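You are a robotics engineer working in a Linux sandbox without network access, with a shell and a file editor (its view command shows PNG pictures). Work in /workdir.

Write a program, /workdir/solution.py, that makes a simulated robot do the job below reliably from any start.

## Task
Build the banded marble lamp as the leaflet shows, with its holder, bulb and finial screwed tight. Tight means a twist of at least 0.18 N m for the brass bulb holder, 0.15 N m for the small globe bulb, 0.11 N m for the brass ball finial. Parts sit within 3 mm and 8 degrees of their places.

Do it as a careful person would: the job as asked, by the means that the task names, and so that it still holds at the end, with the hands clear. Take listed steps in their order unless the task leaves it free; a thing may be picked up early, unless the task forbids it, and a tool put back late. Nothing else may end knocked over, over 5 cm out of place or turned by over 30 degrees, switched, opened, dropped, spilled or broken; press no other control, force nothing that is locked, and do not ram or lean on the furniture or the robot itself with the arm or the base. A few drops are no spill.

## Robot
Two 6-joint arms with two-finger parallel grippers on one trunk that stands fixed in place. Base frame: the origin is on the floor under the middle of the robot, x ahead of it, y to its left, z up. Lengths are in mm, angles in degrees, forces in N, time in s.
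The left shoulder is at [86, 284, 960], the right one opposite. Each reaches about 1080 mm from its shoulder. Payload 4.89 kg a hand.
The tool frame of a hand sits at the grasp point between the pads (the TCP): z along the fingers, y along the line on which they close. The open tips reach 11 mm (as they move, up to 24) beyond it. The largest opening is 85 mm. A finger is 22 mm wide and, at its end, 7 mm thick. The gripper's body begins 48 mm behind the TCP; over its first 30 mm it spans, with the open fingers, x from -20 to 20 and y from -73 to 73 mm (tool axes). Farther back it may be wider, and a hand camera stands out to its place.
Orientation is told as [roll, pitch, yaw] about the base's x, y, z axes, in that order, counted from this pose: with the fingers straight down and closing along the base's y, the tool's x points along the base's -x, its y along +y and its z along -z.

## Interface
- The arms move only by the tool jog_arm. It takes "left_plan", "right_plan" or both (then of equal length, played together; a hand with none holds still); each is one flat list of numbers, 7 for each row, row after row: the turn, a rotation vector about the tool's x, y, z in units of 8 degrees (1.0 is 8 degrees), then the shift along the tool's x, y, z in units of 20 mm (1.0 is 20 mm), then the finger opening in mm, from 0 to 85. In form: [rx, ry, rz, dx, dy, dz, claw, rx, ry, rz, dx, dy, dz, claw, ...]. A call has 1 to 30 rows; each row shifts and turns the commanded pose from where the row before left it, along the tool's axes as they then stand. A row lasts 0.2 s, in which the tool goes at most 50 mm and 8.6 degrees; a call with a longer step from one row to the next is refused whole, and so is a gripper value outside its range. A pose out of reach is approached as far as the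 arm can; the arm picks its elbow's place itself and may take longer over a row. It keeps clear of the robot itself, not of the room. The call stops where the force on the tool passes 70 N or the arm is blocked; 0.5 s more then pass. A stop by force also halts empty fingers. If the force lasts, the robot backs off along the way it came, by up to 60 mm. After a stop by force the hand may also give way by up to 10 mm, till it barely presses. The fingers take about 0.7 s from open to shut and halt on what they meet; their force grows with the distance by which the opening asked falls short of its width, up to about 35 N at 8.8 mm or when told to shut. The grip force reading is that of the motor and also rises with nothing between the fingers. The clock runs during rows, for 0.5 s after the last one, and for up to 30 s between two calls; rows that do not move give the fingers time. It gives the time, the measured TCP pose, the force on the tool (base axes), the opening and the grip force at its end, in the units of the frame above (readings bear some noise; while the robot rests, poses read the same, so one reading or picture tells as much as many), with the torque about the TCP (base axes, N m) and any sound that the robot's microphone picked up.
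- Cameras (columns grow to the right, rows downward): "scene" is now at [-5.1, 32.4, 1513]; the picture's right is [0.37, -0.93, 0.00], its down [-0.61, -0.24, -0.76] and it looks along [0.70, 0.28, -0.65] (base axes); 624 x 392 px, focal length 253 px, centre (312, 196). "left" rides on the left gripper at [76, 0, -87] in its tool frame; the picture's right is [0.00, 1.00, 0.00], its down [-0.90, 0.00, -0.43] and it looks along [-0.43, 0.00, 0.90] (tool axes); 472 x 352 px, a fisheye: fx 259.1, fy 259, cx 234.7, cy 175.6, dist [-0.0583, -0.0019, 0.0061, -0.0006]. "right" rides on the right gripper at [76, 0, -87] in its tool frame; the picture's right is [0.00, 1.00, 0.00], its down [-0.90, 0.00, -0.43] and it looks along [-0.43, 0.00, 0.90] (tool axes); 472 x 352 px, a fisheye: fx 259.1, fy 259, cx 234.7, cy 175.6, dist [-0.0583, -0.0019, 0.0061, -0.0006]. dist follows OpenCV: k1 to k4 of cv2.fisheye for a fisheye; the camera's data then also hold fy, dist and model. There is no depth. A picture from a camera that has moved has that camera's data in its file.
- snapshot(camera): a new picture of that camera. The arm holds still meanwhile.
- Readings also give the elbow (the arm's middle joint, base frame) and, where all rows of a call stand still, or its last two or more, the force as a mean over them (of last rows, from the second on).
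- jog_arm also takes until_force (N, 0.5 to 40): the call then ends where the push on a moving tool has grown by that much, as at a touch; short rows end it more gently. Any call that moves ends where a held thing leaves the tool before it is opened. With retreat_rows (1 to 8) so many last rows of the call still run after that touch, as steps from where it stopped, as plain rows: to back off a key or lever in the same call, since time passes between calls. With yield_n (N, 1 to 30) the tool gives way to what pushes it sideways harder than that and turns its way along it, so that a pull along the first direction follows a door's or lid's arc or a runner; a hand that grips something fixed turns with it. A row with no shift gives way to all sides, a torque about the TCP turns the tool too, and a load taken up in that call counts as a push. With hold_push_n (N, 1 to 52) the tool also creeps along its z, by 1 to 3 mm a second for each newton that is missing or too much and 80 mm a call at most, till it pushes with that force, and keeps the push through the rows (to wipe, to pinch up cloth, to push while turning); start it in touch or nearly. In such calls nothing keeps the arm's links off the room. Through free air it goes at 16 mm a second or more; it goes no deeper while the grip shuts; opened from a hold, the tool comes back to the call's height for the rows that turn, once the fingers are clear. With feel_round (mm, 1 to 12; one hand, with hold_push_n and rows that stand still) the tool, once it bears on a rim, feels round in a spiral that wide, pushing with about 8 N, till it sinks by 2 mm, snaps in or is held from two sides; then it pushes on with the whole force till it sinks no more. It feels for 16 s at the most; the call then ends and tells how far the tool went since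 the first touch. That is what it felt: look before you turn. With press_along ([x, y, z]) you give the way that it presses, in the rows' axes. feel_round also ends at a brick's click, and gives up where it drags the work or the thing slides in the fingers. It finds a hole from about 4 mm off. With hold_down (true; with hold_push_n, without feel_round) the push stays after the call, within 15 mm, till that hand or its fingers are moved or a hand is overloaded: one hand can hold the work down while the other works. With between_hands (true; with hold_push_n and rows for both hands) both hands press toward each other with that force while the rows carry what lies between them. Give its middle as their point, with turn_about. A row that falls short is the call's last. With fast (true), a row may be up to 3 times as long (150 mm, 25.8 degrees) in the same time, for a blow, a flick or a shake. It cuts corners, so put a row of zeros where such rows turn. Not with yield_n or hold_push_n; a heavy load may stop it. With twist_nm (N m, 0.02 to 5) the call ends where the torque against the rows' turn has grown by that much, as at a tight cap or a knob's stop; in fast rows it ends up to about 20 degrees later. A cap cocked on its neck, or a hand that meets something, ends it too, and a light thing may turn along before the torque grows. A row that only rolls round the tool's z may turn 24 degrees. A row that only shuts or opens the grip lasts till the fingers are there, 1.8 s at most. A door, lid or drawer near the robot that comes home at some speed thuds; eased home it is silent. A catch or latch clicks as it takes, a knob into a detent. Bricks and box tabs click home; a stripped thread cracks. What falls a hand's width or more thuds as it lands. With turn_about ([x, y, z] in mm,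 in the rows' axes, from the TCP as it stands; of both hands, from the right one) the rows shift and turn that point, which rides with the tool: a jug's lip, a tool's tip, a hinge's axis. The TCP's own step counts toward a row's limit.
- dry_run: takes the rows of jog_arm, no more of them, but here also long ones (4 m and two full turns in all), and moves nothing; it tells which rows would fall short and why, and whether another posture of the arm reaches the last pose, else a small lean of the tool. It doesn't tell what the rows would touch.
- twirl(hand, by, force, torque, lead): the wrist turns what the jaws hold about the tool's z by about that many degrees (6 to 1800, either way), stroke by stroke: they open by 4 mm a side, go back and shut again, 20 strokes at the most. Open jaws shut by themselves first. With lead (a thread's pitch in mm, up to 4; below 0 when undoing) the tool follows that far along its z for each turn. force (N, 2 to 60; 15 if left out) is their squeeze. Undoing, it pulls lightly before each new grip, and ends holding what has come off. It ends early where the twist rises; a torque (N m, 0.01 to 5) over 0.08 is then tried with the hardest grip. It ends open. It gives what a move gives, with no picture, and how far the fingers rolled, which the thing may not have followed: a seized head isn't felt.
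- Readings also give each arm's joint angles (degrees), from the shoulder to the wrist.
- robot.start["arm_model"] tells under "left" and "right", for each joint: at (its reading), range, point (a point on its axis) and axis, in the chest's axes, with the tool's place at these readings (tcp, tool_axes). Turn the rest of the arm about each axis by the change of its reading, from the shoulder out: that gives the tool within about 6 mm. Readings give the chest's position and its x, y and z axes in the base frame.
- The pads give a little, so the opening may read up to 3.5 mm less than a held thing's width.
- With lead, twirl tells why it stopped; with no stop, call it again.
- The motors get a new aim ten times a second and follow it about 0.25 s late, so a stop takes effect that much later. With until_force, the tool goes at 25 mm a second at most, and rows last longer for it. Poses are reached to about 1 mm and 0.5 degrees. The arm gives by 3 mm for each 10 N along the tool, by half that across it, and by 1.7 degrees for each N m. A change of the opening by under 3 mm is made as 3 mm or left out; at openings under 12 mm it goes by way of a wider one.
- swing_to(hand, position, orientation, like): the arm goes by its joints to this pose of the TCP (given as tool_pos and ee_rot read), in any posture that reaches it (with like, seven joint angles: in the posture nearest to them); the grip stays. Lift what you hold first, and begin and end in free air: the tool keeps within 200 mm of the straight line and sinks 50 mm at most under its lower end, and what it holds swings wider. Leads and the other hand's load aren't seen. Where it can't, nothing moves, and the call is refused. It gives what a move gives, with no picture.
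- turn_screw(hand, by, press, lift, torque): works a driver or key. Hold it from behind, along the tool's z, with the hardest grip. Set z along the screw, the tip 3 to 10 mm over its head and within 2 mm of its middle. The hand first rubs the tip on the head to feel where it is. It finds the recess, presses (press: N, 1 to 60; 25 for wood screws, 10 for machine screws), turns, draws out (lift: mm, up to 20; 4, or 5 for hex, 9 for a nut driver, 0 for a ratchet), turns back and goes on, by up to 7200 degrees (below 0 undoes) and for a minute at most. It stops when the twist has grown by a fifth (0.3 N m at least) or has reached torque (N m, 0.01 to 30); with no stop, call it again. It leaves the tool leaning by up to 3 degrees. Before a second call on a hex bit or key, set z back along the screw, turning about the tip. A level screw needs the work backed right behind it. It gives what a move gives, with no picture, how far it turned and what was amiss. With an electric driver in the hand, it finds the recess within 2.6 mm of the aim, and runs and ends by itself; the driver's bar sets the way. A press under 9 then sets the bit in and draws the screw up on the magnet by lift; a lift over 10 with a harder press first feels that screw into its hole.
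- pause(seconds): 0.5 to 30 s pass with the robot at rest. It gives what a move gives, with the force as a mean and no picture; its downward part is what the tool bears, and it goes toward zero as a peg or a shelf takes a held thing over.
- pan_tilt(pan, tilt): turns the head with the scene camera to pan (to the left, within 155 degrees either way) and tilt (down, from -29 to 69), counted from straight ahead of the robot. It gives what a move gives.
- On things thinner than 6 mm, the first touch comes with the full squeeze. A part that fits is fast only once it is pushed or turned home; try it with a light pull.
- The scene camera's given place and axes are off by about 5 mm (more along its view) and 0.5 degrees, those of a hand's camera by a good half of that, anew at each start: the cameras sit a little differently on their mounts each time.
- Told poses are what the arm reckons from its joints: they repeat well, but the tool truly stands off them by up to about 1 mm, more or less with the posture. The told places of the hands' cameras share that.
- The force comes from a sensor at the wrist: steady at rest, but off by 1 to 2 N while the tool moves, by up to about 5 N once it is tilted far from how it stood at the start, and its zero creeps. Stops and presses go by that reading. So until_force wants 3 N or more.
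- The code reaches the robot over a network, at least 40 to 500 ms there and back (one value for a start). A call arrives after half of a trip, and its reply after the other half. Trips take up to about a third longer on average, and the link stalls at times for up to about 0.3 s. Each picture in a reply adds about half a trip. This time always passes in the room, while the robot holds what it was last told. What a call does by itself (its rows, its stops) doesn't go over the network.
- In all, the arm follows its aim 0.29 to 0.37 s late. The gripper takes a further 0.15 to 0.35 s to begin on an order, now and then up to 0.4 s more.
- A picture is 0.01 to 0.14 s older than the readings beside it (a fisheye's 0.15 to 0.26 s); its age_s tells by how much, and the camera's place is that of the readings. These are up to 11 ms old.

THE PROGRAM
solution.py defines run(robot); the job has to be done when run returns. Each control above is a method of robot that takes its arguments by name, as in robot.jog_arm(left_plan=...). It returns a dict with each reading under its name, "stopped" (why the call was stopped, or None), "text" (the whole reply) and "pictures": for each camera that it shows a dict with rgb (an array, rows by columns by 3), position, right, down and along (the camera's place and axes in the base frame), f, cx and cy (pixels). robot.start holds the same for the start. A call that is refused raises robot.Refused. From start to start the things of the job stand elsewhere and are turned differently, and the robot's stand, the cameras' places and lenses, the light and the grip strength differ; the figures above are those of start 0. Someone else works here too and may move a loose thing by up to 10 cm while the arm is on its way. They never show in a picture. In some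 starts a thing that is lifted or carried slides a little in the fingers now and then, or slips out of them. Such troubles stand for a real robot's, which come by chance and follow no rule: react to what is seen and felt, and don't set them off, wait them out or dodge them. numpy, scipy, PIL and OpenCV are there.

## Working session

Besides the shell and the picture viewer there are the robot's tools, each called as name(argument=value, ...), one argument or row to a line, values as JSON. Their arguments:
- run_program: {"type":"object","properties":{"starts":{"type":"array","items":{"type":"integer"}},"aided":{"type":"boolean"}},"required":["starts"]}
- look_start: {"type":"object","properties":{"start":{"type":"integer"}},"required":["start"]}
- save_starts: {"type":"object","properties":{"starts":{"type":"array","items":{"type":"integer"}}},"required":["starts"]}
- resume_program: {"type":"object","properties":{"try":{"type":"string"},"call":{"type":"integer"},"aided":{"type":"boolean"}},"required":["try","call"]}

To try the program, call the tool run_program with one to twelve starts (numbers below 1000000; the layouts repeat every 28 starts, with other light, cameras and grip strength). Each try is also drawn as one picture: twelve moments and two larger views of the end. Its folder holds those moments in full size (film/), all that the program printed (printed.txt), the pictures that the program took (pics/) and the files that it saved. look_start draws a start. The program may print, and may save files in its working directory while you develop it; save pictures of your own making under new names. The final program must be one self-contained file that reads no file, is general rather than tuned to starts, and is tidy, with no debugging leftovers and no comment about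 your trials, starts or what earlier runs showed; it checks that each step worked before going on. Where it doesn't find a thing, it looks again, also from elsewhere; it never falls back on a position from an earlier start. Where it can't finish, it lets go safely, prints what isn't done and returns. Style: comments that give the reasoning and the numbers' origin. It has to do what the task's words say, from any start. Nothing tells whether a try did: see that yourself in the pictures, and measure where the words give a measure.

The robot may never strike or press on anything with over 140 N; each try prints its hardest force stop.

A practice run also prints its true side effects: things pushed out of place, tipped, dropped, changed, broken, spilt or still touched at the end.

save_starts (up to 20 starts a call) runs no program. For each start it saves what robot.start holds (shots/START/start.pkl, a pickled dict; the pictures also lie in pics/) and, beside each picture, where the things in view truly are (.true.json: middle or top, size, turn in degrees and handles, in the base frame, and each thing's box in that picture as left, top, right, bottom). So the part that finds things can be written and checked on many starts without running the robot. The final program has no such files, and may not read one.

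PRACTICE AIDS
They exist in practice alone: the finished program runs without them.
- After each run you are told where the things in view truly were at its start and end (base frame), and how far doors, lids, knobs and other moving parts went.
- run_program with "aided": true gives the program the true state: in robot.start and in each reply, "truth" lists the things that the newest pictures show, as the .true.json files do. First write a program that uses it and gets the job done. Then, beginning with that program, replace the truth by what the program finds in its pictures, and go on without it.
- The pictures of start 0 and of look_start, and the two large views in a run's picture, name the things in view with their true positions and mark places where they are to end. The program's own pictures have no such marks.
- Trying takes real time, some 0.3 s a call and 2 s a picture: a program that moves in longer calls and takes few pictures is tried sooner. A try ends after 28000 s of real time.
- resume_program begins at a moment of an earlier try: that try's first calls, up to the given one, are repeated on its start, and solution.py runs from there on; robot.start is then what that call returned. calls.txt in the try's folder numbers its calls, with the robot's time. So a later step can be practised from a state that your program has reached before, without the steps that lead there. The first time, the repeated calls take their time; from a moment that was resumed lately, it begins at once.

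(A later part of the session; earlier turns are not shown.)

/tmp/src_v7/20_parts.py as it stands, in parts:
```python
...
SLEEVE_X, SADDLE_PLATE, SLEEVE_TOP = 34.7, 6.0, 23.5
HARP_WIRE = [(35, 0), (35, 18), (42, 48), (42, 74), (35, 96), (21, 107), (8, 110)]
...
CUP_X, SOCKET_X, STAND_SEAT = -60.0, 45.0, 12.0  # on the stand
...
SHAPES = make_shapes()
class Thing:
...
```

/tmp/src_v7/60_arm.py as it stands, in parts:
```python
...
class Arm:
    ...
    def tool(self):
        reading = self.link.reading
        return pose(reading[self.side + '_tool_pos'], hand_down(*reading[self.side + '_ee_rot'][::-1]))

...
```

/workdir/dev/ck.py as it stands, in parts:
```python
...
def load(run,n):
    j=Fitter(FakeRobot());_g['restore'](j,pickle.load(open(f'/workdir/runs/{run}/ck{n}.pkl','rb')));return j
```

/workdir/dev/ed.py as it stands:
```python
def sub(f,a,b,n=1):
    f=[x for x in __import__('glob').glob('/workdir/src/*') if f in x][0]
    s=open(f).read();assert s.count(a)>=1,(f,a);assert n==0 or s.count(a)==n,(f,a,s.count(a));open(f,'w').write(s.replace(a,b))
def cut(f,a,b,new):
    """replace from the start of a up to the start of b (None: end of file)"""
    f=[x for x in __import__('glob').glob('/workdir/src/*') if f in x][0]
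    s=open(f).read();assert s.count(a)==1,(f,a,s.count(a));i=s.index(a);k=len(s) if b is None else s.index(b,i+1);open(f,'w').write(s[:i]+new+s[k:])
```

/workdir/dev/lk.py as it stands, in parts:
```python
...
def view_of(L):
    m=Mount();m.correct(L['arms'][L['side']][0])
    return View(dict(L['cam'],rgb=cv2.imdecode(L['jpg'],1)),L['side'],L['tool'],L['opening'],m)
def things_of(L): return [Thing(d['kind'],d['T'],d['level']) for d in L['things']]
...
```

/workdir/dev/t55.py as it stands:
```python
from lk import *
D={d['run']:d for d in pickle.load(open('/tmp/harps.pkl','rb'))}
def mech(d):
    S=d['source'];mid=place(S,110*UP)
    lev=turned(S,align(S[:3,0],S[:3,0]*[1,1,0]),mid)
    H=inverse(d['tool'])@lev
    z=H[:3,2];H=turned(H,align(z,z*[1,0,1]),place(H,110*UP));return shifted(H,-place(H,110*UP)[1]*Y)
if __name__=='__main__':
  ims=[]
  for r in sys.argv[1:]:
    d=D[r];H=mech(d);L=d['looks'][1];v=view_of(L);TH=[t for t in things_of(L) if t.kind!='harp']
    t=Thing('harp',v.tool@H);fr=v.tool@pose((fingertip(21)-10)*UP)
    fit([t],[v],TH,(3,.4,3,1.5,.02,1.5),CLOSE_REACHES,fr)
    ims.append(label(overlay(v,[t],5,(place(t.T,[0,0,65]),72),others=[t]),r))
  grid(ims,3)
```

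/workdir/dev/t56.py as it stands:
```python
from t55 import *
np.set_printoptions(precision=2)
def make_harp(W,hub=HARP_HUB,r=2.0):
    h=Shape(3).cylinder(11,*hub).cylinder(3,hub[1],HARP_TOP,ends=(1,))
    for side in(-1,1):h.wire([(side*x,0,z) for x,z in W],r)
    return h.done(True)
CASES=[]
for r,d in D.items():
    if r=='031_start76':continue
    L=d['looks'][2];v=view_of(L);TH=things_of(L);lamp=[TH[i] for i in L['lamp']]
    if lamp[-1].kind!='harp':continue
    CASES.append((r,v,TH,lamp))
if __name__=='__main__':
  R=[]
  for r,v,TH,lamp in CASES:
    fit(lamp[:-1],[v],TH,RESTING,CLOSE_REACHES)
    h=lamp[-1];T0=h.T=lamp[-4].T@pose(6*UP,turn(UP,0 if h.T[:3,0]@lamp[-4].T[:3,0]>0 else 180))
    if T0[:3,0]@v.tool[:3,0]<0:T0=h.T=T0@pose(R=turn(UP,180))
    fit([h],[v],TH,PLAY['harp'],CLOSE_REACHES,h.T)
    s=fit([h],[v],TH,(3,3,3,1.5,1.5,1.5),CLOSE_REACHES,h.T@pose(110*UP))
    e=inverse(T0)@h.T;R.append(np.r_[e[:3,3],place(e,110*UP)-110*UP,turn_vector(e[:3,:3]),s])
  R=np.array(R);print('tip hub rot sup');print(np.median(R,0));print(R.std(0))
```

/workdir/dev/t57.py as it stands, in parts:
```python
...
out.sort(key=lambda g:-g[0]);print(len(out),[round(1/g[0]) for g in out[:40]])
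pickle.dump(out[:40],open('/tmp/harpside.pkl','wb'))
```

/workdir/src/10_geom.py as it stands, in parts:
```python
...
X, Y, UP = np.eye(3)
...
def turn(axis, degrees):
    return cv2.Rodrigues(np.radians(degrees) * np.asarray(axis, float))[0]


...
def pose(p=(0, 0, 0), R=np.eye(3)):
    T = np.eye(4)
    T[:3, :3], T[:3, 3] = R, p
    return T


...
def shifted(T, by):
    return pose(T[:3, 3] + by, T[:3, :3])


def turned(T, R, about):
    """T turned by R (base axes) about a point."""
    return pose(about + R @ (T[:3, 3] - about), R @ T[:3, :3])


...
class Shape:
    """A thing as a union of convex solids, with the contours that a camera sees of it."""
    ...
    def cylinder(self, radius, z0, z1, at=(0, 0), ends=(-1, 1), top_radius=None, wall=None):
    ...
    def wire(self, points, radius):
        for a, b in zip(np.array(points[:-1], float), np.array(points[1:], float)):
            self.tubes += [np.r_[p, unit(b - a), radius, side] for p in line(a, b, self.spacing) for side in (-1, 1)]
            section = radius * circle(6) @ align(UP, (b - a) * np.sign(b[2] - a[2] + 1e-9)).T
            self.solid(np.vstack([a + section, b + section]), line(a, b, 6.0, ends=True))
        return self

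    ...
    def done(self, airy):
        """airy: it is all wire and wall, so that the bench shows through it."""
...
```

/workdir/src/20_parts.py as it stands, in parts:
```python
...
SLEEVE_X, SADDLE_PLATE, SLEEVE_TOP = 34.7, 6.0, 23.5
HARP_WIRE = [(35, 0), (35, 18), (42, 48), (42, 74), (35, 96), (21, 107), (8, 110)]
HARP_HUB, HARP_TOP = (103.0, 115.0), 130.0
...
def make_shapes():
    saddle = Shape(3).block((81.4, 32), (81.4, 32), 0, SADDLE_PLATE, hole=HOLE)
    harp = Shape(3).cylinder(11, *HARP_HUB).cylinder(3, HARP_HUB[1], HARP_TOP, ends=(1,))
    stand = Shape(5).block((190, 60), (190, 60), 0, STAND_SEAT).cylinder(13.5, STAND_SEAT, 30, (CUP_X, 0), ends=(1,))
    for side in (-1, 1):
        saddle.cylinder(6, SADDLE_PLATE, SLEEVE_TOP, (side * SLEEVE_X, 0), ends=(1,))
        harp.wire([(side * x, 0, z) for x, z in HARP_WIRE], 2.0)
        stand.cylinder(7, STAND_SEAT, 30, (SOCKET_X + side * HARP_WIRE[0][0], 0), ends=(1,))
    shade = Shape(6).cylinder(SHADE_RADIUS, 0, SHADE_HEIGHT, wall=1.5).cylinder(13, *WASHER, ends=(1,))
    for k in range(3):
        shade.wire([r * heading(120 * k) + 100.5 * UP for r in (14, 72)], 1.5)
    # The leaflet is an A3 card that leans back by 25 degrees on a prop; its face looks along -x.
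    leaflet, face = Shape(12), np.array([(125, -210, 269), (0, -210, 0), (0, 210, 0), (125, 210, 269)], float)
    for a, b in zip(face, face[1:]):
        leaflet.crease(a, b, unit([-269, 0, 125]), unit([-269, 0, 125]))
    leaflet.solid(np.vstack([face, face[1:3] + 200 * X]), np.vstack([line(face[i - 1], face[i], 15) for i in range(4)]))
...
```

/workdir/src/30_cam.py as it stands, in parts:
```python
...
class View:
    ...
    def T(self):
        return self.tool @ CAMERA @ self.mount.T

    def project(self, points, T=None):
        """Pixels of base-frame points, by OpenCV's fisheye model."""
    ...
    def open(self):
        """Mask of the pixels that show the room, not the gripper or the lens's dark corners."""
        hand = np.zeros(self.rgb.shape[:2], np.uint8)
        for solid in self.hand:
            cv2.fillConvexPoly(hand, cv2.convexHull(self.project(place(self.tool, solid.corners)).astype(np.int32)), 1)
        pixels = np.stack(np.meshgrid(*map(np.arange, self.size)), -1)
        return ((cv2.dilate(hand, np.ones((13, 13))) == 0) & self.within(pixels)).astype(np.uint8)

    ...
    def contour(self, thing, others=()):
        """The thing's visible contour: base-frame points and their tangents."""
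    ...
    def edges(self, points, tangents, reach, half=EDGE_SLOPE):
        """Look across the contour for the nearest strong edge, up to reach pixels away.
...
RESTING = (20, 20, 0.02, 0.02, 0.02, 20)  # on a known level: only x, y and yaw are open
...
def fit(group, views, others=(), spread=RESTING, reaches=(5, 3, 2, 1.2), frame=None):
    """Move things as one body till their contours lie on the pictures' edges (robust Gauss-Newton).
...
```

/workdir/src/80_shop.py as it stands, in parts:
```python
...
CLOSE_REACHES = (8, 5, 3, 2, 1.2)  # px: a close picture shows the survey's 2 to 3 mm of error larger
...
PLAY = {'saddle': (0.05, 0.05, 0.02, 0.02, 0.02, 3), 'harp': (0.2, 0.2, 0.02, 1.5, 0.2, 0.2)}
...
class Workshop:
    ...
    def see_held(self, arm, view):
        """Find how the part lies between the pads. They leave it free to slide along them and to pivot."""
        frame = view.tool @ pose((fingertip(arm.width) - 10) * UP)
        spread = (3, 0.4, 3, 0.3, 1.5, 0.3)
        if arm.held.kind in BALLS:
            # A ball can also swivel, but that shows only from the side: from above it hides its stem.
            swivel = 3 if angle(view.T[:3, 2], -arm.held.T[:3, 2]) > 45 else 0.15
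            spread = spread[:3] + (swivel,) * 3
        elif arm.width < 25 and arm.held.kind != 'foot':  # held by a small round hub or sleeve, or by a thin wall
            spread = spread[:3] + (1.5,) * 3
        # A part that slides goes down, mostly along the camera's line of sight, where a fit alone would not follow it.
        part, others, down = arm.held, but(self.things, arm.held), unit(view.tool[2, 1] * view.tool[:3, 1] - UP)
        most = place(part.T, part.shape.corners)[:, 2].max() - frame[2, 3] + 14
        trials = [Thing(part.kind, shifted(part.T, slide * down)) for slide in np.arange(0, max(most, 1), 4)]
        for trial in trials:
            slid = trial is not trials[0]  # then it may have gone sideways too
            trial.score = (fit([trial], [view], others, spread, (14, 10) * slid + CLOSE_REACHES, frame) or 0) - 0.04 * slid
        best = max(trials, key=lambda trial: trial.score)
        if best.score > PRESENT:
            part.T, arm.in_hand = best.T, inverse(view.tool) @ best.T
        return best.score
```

```bash
cd /workdir/dev; cat ../src/50_reach.py; cat > /tmp/e1.py <<'E'
from ed import *
sub('80_shop','''        trials = [Thing(part.kind, shifted(part.T, slide * down)) for slide in np.arange(0, max(most, 1), 4)]
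        for trial in trials:
            slid = trial is not trials[0]  # then it may have gone sideways too
            trial.score = (fit([trial], [view], others, spread, (14, 10) * slid + CLOSE_REACHES, frame) or 0) - 0.04 * slid
        best = max(trials, key=lambda trial: trial.score)
''','''        starts = [(slide, 0) for slide in np.arange(0, max(most, 1), 4)]
        # Nor would it follow the harp's legs once they have swung by more than the wire is thick.
        starts += [(0, swing) for swing in (-4, -2, 2, 4) if part.kind == 'harp']
        trials = []
        for slide, swing in starts:
            trial = Thing(part.kind, turned(shifted(part.T, slide * down), turn(frame[:3, 1], swing), frame[:3, 3]))
            slid = bool(slide)  # then it may have gone sideways too
            trial.score = (fit([trial], [view], others, spread, (14, 10) * slid + CLOSE_REACHES, frame) or 0) - 0.04 * slid
            trials.append(trial)
        best = max(trials, key=lambda trial: trial.score)
''')
E
PYTHONPATH=/workdir/dev python3 /tmp/e1.py
cat > t61.py <<'E'
from t56 import *
np.set_printoptions(precision=1)
class A: pass
W1=[(34.7,0),(34.7,20),(41.7,45),(42.4,74),(34.2,96.5),(19,107),(8,109)]
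if len(sys.argv)>1: SHAPES['harp']=make_harp(W1)
out=[]
for r,d in D.items():
    H=d['looks'][0]['arms'][d['looks'][0]['side']][3];H0=mech(d);row=[];tips=[]
    for L in d['looks'][:2]:
        v=view_of(L);w=A();w.things=things_of(L);a=A();a.held=w.things[L['arms'][L['side']][2]];a.width=L['opening'];a.in_hand=H;a.held.T=v.tool@H
        s=Workshop.see_held(w,a,v);H=a.in_hand;tips.append((H-H0)[:3,3]);row.append(f'{(H-H0)[:3,3]} {s:.2f}')
    used=d['looks'][2]['arms'][d['looks'][0]['side']][3]
    out.append(np.r_[tips[0],tips[1],(used-H0)[:3,3],s])
    if abs(H-used)[:2,3].max()>1: print(r,*row,'used',(used-H0)[:3,3])
np.set_printoptions(precision=2)
out=np.array(out);print(np.median(out,0));print(out.std(0));print('0 vs 1',(out[:,:3]-out[:,3:6]).std(0))
E
time python3 t61.py; python3 t61.py new
```

```text
# ======================================================================================
# Reach and clearance. The link lengths are those of robot.start["arm_model"]; the right
# arm is the left one mirrored.
# ======================================================================================

SIDES = ('left', 'right')
SHOULDER_AT = np.array([60.0, 420.0, 960.0])
UPPER_ARM, FOREARM, WRIST_ASIDE, WRIST_AHEAD, HAND = 425.0, 392.0, 134.0, 100.0, 242.0
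# Plans stay inside the told ranges, and away from a stretched elbow or a straight wrist. That
# leaves slack for the corrections that a closer look brings.
JOINTS_LOW = np.array([-120, -82, 18, -54, 24, -164])
JOINTS_HIGH = np.array([120, 100, 152, 261, 156, 164])
SLACK = 10.0
MIRROR = {'left': np.eye(4), 'right': np.diag([1.0, -1, 1, 1])}


def shoulder(side):
    return place(MIRROR[side], SHOULDER_AT)


def joints(side, T, slack=0.0):
    """Joint angles for a tool pose, elbow up, or None if the arm cannot take it."""
    T = MIRROR[side] @ T @ MIRROR[side]
    x, z = T[:3, 0], T[:3, 2]
    wrist = T[:3, 3] - HAND * z - SHOULDER_AT
    out = np.hypot(wrist[0], wrist[1])
    if out < 2 * WRIST_ASIDE:
        return None
    swing = bearing(wrist) + np.degrees(np.arcsin(WRIST_ASIDE / out))
    ahead = heading(swing)
    lean = np.arctan2(-z @ ahead, -z[2])
    link = np.cos(lean) * ahead - np.sin(lean) * UP
    wrist = wrist - WRIST_AHEAD * link
    a, b = wrist @ ahead, wrist[2]
    cosine = (a * a + b * b - UPPER_ARM ** 2 - FOREARM ** 2) / (2 * UPPER_ARM * FOREARM)
    if abs(cosine) > 1:
        return None
    bend = np.arccos(cosine)
    lift = np.arctan2(a, b) - np.arctan2(FOREARM * np.sin(bend), UPPER_ARM + FOREARM * cosine)
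    sway = np.arccos(np.clip(-z @ heading(swing + 90), -1, 1))
    q = np.r_[-swing, np.degrees([lift, bend, lift + bend - lean, sway, np.arctan2(x @ cross(z, link), -x @ link)])]
    return q if (q >= JOINTS_LOW - slack).all() and (q <= JOINTS_HIGH + slack).all() else None


def posture(side, q):
    """The tool's pose at these joint angles, and the arm's axis from the elbow to the gripper."""
    ahead, aside = heading(-q[0]), heading(90 - q[0])
    lift, bend, back, sway, roll = np.radians(q[1:])
    lean = lift + bend - back
    link = np.cos(lean) * ahead - np.sin(lean) * UP
    z = -np.sin(sway) * (np.sin(lean) * ahead + np.cos(lean) * UP) - np.cos(sway) * aside
    x = np.sin(roll) * cross(z, link) - np.cos(roll) * link
    elbow = SHOULDER_AT + UPPER_ARM * (np.sin(lift) * ahead + np.cos(lift) * UP)
    forearm_end = elbow + FOREARM * (np.sin(lift + bend) * ahead + np.cos(lift + bend) * UP)
    first = forearm_end - WRIST_ASIDE * aside
    second = first + WRIST_AHEAD * link
    T = pose(second + HAND * z, np.column_stack([x, cross(z, x), z]))
    # Each wrist housing juts out beyond its joint.
    bones = np.array([(elbow, forearm_end), (forearm_end + 20 * aside, first), (first - 20 * link, second),
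                      (second - 25 * z, second + 105 * z)])
    spine = bones[:, :1] + np.linspace(0, 1, 9)[:, None] * (bones[:, 1:] - bones[:, :1])
    return MIRROR[side] @ T @ MIRROR[side], place(MIRROR[side], spine.reshape(-1, 3))


def strain(q):
    """A cost for reaching far across, and for nearing a stretch, a straight wrist or the end of the roll."""
    return max(0, q[0] - 30) / 6 + max(0, 40 - q[2]) / 12 + max(0, abs(q[4] - 90) - 45) / 15 + max(0, abs(q[5]) - 155) / 15


def hand_down(yaw=0.0, pitch=0.0, roll=0.0):
    """The tool's axes for an orientation as the robot tells it."""
    return turn(UP, yaw) @ turn(Y, pitch) @ turn(X, roll) @ np.diag([-1, 1, -1])


def spine_of(side, q):
    """Points along the arm and the hand."""
    T, spine = posture(side, q)
    return np.vstack([spine, place(T, [(0, 0, -80), (0, 0, -20), (60, 0, -100)])])


# One arm works at a time. The other waits short of the bench, about where the arms start.
OTHER = {'left': 'right', 'right': 'left'}
PARK = {side: pose(place(MIRROR[side], (500, 500, 1100)), hand_down()) for side in SIDES}
PARKED = {side: spine_of(side, joints(side, PARK[side])) for side in SIDES}


def box(low, high):
    return np.array(list(itertools.product(*zip(low, high))), float)


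# Round the points of a spine: the forearm's 66 mm and the wrist housings' 42 mm, with a margin.
ARM_RADII = np.repeat([79.0, 55.0, 55.0, 52.0], 9)


class Hand:
    """The whole hand at one opening. Parts farther from the fingertips get more margin."""

    def __init__(self, opening):
        body = np.vstack([39 * circle(12) + z * UP for z in (-92, -150)])
        bulk = [body, box((-60, -22, -125), (-30, 22, -82)), box((66, -14, -118), (99, 14, -82)),
                box((30, -12, -130), (90, 12, -110))]
        solids = gripper(opening) + [Solid(corners) for corners in bulk]
        margins = [0, 0, 1, 2, 2] * 2 + [2] + [3] * len(bulk)
        most = max(len(solid.planes) for solid in solids)
        self.planes = np.array([np.resize(solid.planes, (most, 4)) - [0, 0, 0, margin]
                                for solid, margin in zip(solids, margins)])
        self.corners = np.vstack([solid.corners for solid in solids])
        self.margins = np.concatenate([[margin] * len(solid.corners) for solid, margin in zip(solids, margins)])

    def distance(self, points):
        points = points[(abs(points - [15, 0, -60]) < [115, 110, 120]).all(1)]
        if not len(points):
            return 30.0
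        return (self.planes[..., :3] @ points.T + self.planes[..., 3:]).max(1).min()


hand_at = functools.cache(Hand)


def bench_gap(T, opening):
    hand = hand_at(round(opening))
    return (place(T, hand.corners)[:, 2] - hand.margins).min() - TABLE


def hand_gap(T, opening, things):
    """The room between the hand and the nearest thing, counted up to 30 mm."""
    hand = hand_at(round(opening))
    corners, centre, gap = place(T, hand.corners), place(T, (15, 0, -60)), 30.0
    for thing in things:
        if np.linalg.norm(thing.middle - centre) < thing.shape.radius + 140:
            near = np.linalg.norm(corners - thing.middle, axis=1) < thing.shape.radius + 15
            if near.any():
                gap = min(gap, (thing.shape.distance(place(inverse(thing.T), corners[near])) - hand.margins[near]).min())
            gap = min(gap, hand.distance(place(inverse(T) @ thing.T, thing.shape.skin)))
    return gap


def arm_gap(spine, things):
    gap = (spine[:, 2] - ARM_RADII)[spine[:, 0] > GRID_LOW[0]].min(initial=np.inf) - TABLE
    for thing in things:
        near = np.linalg.norm(spine - thing.middle, axis=1) < thing.shape.radius + ARM_RADII + 15
        if near.any():
            points = place(inverse(thing.T), spine[near])
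            # Wide faces have no skin points, and planes alone misjudge corners: ask both.
            distances = np.minimum(cdist(points, thing.shape.skin).min(1), 1.4 * thing.shape.distance(points))
            gap = min(gap, (distances - ARM_RADII[near]).min())
    return gap


def load_gap(load, things):
    """The room between a carried thing and the others."""
    return min([30.0] + [-overlap(load, thing) for thing in things])


def free(side, T, opening, things, margin):
    """Whether the arm reaches the pose and everything of it stays that far from the things."""
    q = joints(side, T)
    if q is None or bench_gap(T, opening) < 0.5 or hand_gap(T, opening, things) < margin:
        return False
    spine = posture(side, q)[1]
    return arm_gap(spine, things) >= 0 and cdist(spine, PARKED[OTHER[side]]).min() > 165


def between(a, b, step=np.inf, degrees=np.inf):
    """Poses on the straight way from a to b, b included, no farther apart than given."""
    by, spin = b[:3, 3] - a[:3, 3], turn_vector(b[:3, :3] @ a[:3, :3].T)
    n = int(max(1, np.ceil(np.linalg.norm(by) / step), np.ceil(np.linalg.norm(spin) / degrees)))
    return [pose(a[:3, 3] + by * k / n, turn(spin, k / n) @ a[:3, :3]) for k in range(1, n + 1)]


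def backed(T, by=55.0):
    return shifted(T, -by * T[:3, 2])


def ascent(side, T, height):
    """Poses from T up to a height, drawn toward the shoulder as far as the reach demands; None if out of reach."""
    inward, poses, pull = unit((shoulder(side) - T[:3, 3]) * [1, 1, 0]), [T], 0
    slack = 0 if joints(side, T) is not None else SLACK
    for above in between(T, shifted(T, (height - T[2, 3]) * UP), 20) if height > T[2, 3] else ():
        while joints(side, shifted(above, pull * inward), slack) is None:
            pull += 8
            if pull > 260:
                return None
        poses.append(shifted(above, pull * inward))
    return poses if joints(side, T, SLACK) is not None else None


def sweep(side, a, b):
    """Poses from a to b with the joints turning evenly, so that the roll never passes its stop."""
    qa, qb = joints(side, a, SLACK), joints(side, b, SLACK)
    n = int(max(1, np.ceil(abs(qb - qa).max() / 8), np.ceil(np.linalg.norm(b[:3, 3] - a[:3, 3]) / 32)))
    poses = []
    for t in np.arange(1, n + 1) / n:
        T = posture(side, qa + t * (qb - qa))[0]
        straight = pose(a[:3, 3] + t * (b[:3, 3] - a[:3, 3]), T[:3, :3])
        poses.append(straight if joints(side, straight, SLACK / 2) is not None else T)
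    return poses


def route(side, start, goal, opening, things, other_spine, load=None):
    """A way through free air: up, across at the lowest height that clears everything, and down.

    load is the carried thing's kind and its pose in the tool frame.
    """
    def room(T):
        q = joints(side, T, SLACK)
        if q is None:
            return -np.inf
        spine = posture(side, q)[1]
        gap = min(bench_gap(T, opening), hand_gap(T, opening, things), arm_gap(spine, things) + 10,
                  cdist(spine, other_spine).min() - 130)
        if load is not None:
            carried = Thing(load[0], T @ load[1])
            gap = min(gap, load_gap(carried, things), carried.clearance)
        return gap

    ends = [(T[:3, 3], room(T)) for T in (start, goal)]

    def passes(poses):
        # 15 mm cover the arm's sway and the survey's errors; near its ends a way need be no better than they are.
        return all(room(T) >= min([15.0] + [gap - 2 + np.linalg.norm((T[:3, 3] - p) * [0.1, 0.1, 0.02]) for p, gap in ends
                                            if np.isfinite(gap)]) for T in poses[1::2] + poses[::2])

    heights = np.r_[min(start[2, 3], goal[2, 3]), np.arange(max(start[2, 3], goal[2, 3]), 1290, 35)]
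    if load is None and np.linalg.norm((goal - start)[:2, 3]) > 120:
        # A load stays low, in case it falls. An empty hand passes over any loose thing, wherever that now is.
        heights = np.unique(np.maximum(heights, TABLE + ROD_TOP + 35))
    # Under an overhang the hand first has to draw back along its fingers.
    for out, into, height in itertools.product((0, 100), (0, 100), heights):
        up, down = ascent(side, backed(start, out), height), ascent(side, backed(goal, into), height)
        if up and down:
            # Each leg ends with a pose twice, so that the arm, which lags, does not cut the corner.
            poses = between(start, up[0], 20) + up if out else up[1:]
            poses += up[-1:] + sweep(side, up[-1], down[-1]) + down[::-1]
            poses += down[:1] + between(down[0], goal, 20) if into else []
            if passes(poses):
                return poses
    return None


026_start57 [ 0.3 -1.4  1.2] 0.74 [-3.1 -1.2  1.2] 0.72 used [-0.7 -1.   1.8]
031_start76 [ 4.8 -0.3  0.3] 0.76 [ 4.  -0.5  0.2] 0.80 used [-2.2  0.5 -0.4]
[-1.64 -0.49 -0.02 -1.74 -0.51 -0.27 -1.72 -0.38 -0.14  0.76]
[1.33 0.91 1.01 1.09 0.93 1.06 0.63 0.91 1.09 0.04]
0 vs 1 [1.01 0.36 0.56]
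026_start54 [-5.1 -0.8  0.7] 0.72 [-5.2 -1.2  0.6] 0.73 used [-1.5 -1.3  0.7]
026_start55 [-2.1 -1.5  1.7] 0.77 [-2.3 -1.4  1.5] 0.78 used [-0.8 -1.3  2. ]
026_start57 [-3.4 -1.6  1. ] 0.74 [-3.3 -1.3  1.4] 0.74 used [-0.7 -1.   1.8]
027_start66 [-1.1 -0.7  1.3] 0.74 [-2.6 -0.3  0.5] 0.73 used [-1.4 -0.6  1.3]
031_start76 [ 4.4 -0.6  0. ] 0.75 [ 4.2 -0.5  0.1] 0.80 used [-2.2  0.5 -0.4]
031_start96 [-2.3 -0.7  0. ] 0.74 [-1.8 -0.1  0.3] 0.80 used [-2.3 -1.1 -0.3]
031_start97 [-2.5 -0.4 -0.4] 0.69 [-1.8 -1.2 -0.8] 0.71 used [-2.2 -0.2 -0.9]
[-1.69 -0.5   0.01 -1.78 -0.14  0.01 -1.72 -0.38 -0.14  0.77]
[1.35 0.84 0.87 1.25 0.91 0.94 0.63 0.91 1.09 0.04]
0 vs 1 [0.79 0.38 0.36]
real	0m59.092s
user	0m58.105s
sys	0m1.108s
```

```bash
cd /workdir/dev; cat > t62.py <<'E'
from t56 import *
np.set_printoptions(precision=2)
SIDE=pickle.load(open('/tmp/harpside.pkl','rb'))[:20]
def mk(p):
    W=[(p[0],0),(p[0],p[1]),(p[2],p[3]),(p[4],p[5]),(p[6],p[7]),(p[8],p[9]),(8,p[10])]
    h=Shape(3).cylinder(p[12],p[13],p[14]).cylinder(p[15],p[14],p[16],ends=(1,))
    for side in(-1,1):h.wire([(side*x,0,z) for x,z in W],p[11])
    return h.done(True)
p=np.array([34.7,20,41.7,45,42.4,74,34.2,96.5,19,107,109,2,11,103,115,3,130.])
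C=[]
for r,v,TH,lamp in CASES:
    fit(lamp[:-1],[v],TH,RESTING,CLOSE_REACHES)
    h=lamp[-1];h.T=lamp[-4].T@pose(6*UP,turn(UP,0 if h.T[:3,0]@lamp[-4].T[:3,0]>0 else 180))
    C.append((v,TH,h,PLAY['harp']))
for _,r,L in SIDE:
    v=view_of(L);TH=things_of(L);h=[t for t in TH if t.kind=='harp'][0];C.append((v,TH,h,(3,3,.5,1.5,.3,1.5)))
def score(p,refit=False):
    sh=mk(p);s=[]
    for v,TH,h,sp in C:
        h.shape=sh
        if refit: fit([h],[v],TH,sp,CLOSE_REACHES if refit==2 else (2,1.2),h.T)
        P,t=v.contour(h,TH);tg,_,st=v.edges(P,t,2)
        s.append((st*np.exp(-.5*((tg-v.project(P))**2).sum(-1)/.8**2)).mean())
    return np.mean(s)
best=score(p,2);print(best)
for it,d in enumerate((.8,.5,.3)):
    for i in range(len(p)):
        dd=d*(4 if i in(1,3,5) else .4 if i in(11,15) else 1)
        for sg in(1,-1):
            ok=False
            while True:
                q=p.copy();q[i]+=sg*dd;s=score(q)
                if s>best+2e-4: p,best,ok=q,s,True
                else:break
            if ok:break
    best=score(p,1);print(round(best,4),p,flush=True)
E
time python3 t62.py
```

```text
0.6386619873620023
0.695 [ 34.7   20.    40.9   45.    42.4   74.    34.2   96.5   18.2  107.   109.     2.32  11.   103.   115.     3.   129.2 ]
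0.7129 [ 34.7   20.    40.9   45.    41.9   74.    34.2   96.5   18.2  107.   109.     2.32  11.   103.   115.     3.   128.7 ]
0.7259 [ 34.4   18.8   40.9   45.    41.6   74.    33.9   96.5   18.2  107.   109.     2.32  11.   103.   115.     3.   128.7 ]
real	1m2.415s
user	1m1.287s
sys	0m1.272s
```

```bash
cd /workdir/dev; grep -n "HARP_WIRE" ../src/*; cat > /tmp/e1.py <<'E'
from ed import *
sub('20_parts','HARP_WIRE = [(35, 0), (35, 18), (42, 48), (42, 74), (35, 96), (21, 107), (8, 110)]','HARP_WIRE = [(34.5, 0), (34.5, 19), (41, 45), (41.6, 74), (34, 96.5), (18.2, 107), (8, 109)]')
sub('20_parts','for x, z in HARP_WIRE], 2.0)','for x, z in HARP_WIRE], 2.3)')
sub('20_parts','(SOCKET_X + side * HARP_WIRE[0][0], 0)','(SOCKET_X + side * SLEEVE_X, 0)')
E
PYTHONPATH=/workdir/dev python3 /tmp/e1.py; python3 t56.py; python3 t61.py
```

```text
../src/20_parts.py:9:HARP_WIRE = [(35, 0), (35, 18), (42, 48), (42, 74), (35, 96), (21, 107), (8, 110)]
../src/20_parts.py:25:        harp.wire([(side * x, 0, z) for x, z in HARP_WIRE], 2.0)
../src/20_parts.py:26:        stand.cylinder(7, STAND_SEAT, 30, (SOCKET_X + side * HARP_WIRE[0][0], 0), ends=(1,))
tip hub rot sup
[-1.09  0.21 -1.07 -0.75  1.29 -1.08 -0.61  0.15 -0.01  0.78]
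[0.64 0.42 1.29 0.58 1.68 1.3  0.91 0.32 0.47 0.03]
026_start52 [-1.3 -1.6  0.1] 0.81 [ 0.3 -1.4  0.5] 0.81 used [-0.7 -1.1  0.1]
026_start53 [-0.5 -0.7  1.4] 0.73 [-0.3 -0.6  1.7] 0.71 used [-1.4 -0.8  1.7]
026_start57 [-2.7 -1.6  1. ] 0.75 [-2.8 -1.4  1.1] 0.76 used [-0.7 -1.   1.8]
026_start62 [-2.4 -1.4  0.4] 0.72 [-2.  -1.2  0.6] 0.65 used [-3.1 -1.2  0.9]
030_start78 [-1.   0.1 -0.4] 0.83 [-0.3  0.1 -0.3] 0.86 used [-1.5  0.7 -1. ]
030_start80 [-0.7  0.5  0.1] 0.79 [-0.7  0.3  0.3] 0.78 used [-1.8 -0.7 -0.5]
030_start82 [-0.7  0.4 -1.3] 0.82 [ 0.  -0.2 -1.3] 0.85 used [-1.2  0.9 -1.6]
030_start83 [-1.1  2.2 -0. ] 0.82 [-1.3  1.9 -0.2] 0.81 used [-2.3  3.1 -0.1]
030_start85 [-0.7  0.3 -0.7] 0.83 [-0.4  0.3 -0.1] 0.85 used [-1.7  1.1 -0.7]
030_start87 [-0.1  0.4 -0.2] 0.83 [0.2 0.5 0. ] 0.85 used [-1.1  1.2 -0.6]
031_start76 [ 5.4 -0.   0.4] 0.76 [ 5.1 -0.3  0.2] 0.82 used [-2.2  0.5 -0.4]
031_start89 [-0.1 -0.4 -1.7] 0.81 [ 0.2 -0.5 -1.6] 0.83 used [-0.8  0.2 -2.1]
031_start92 [-0.8 -0.6 -0.8] 0.78 [-0.3 -0.7 -0.7] 0.78 used [-1.7 -0.5 -1.4]
031_start93 [-0.6  0.1 -1.1] 0.85 [-0.8  0.8 -0.5] 0.85 used [-2.   0.7 -1.1]
031_start97 [-1.5 -0.4 -0.8] 0.76 [-1.1 -0.2 -0.7] 0.75 used [-2.2 -0.2 -0.9]
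[-1.13 -0.56  0.06 -1.04 -0.38  0.02 -1.72 -0.38 -0.14  0.81]
[1.3  0.79 0.8  1.19 0.76 0.78 0.63 0.91 1.09 0.05]
0 vs 1 [0.63 0.25 0.29]
```

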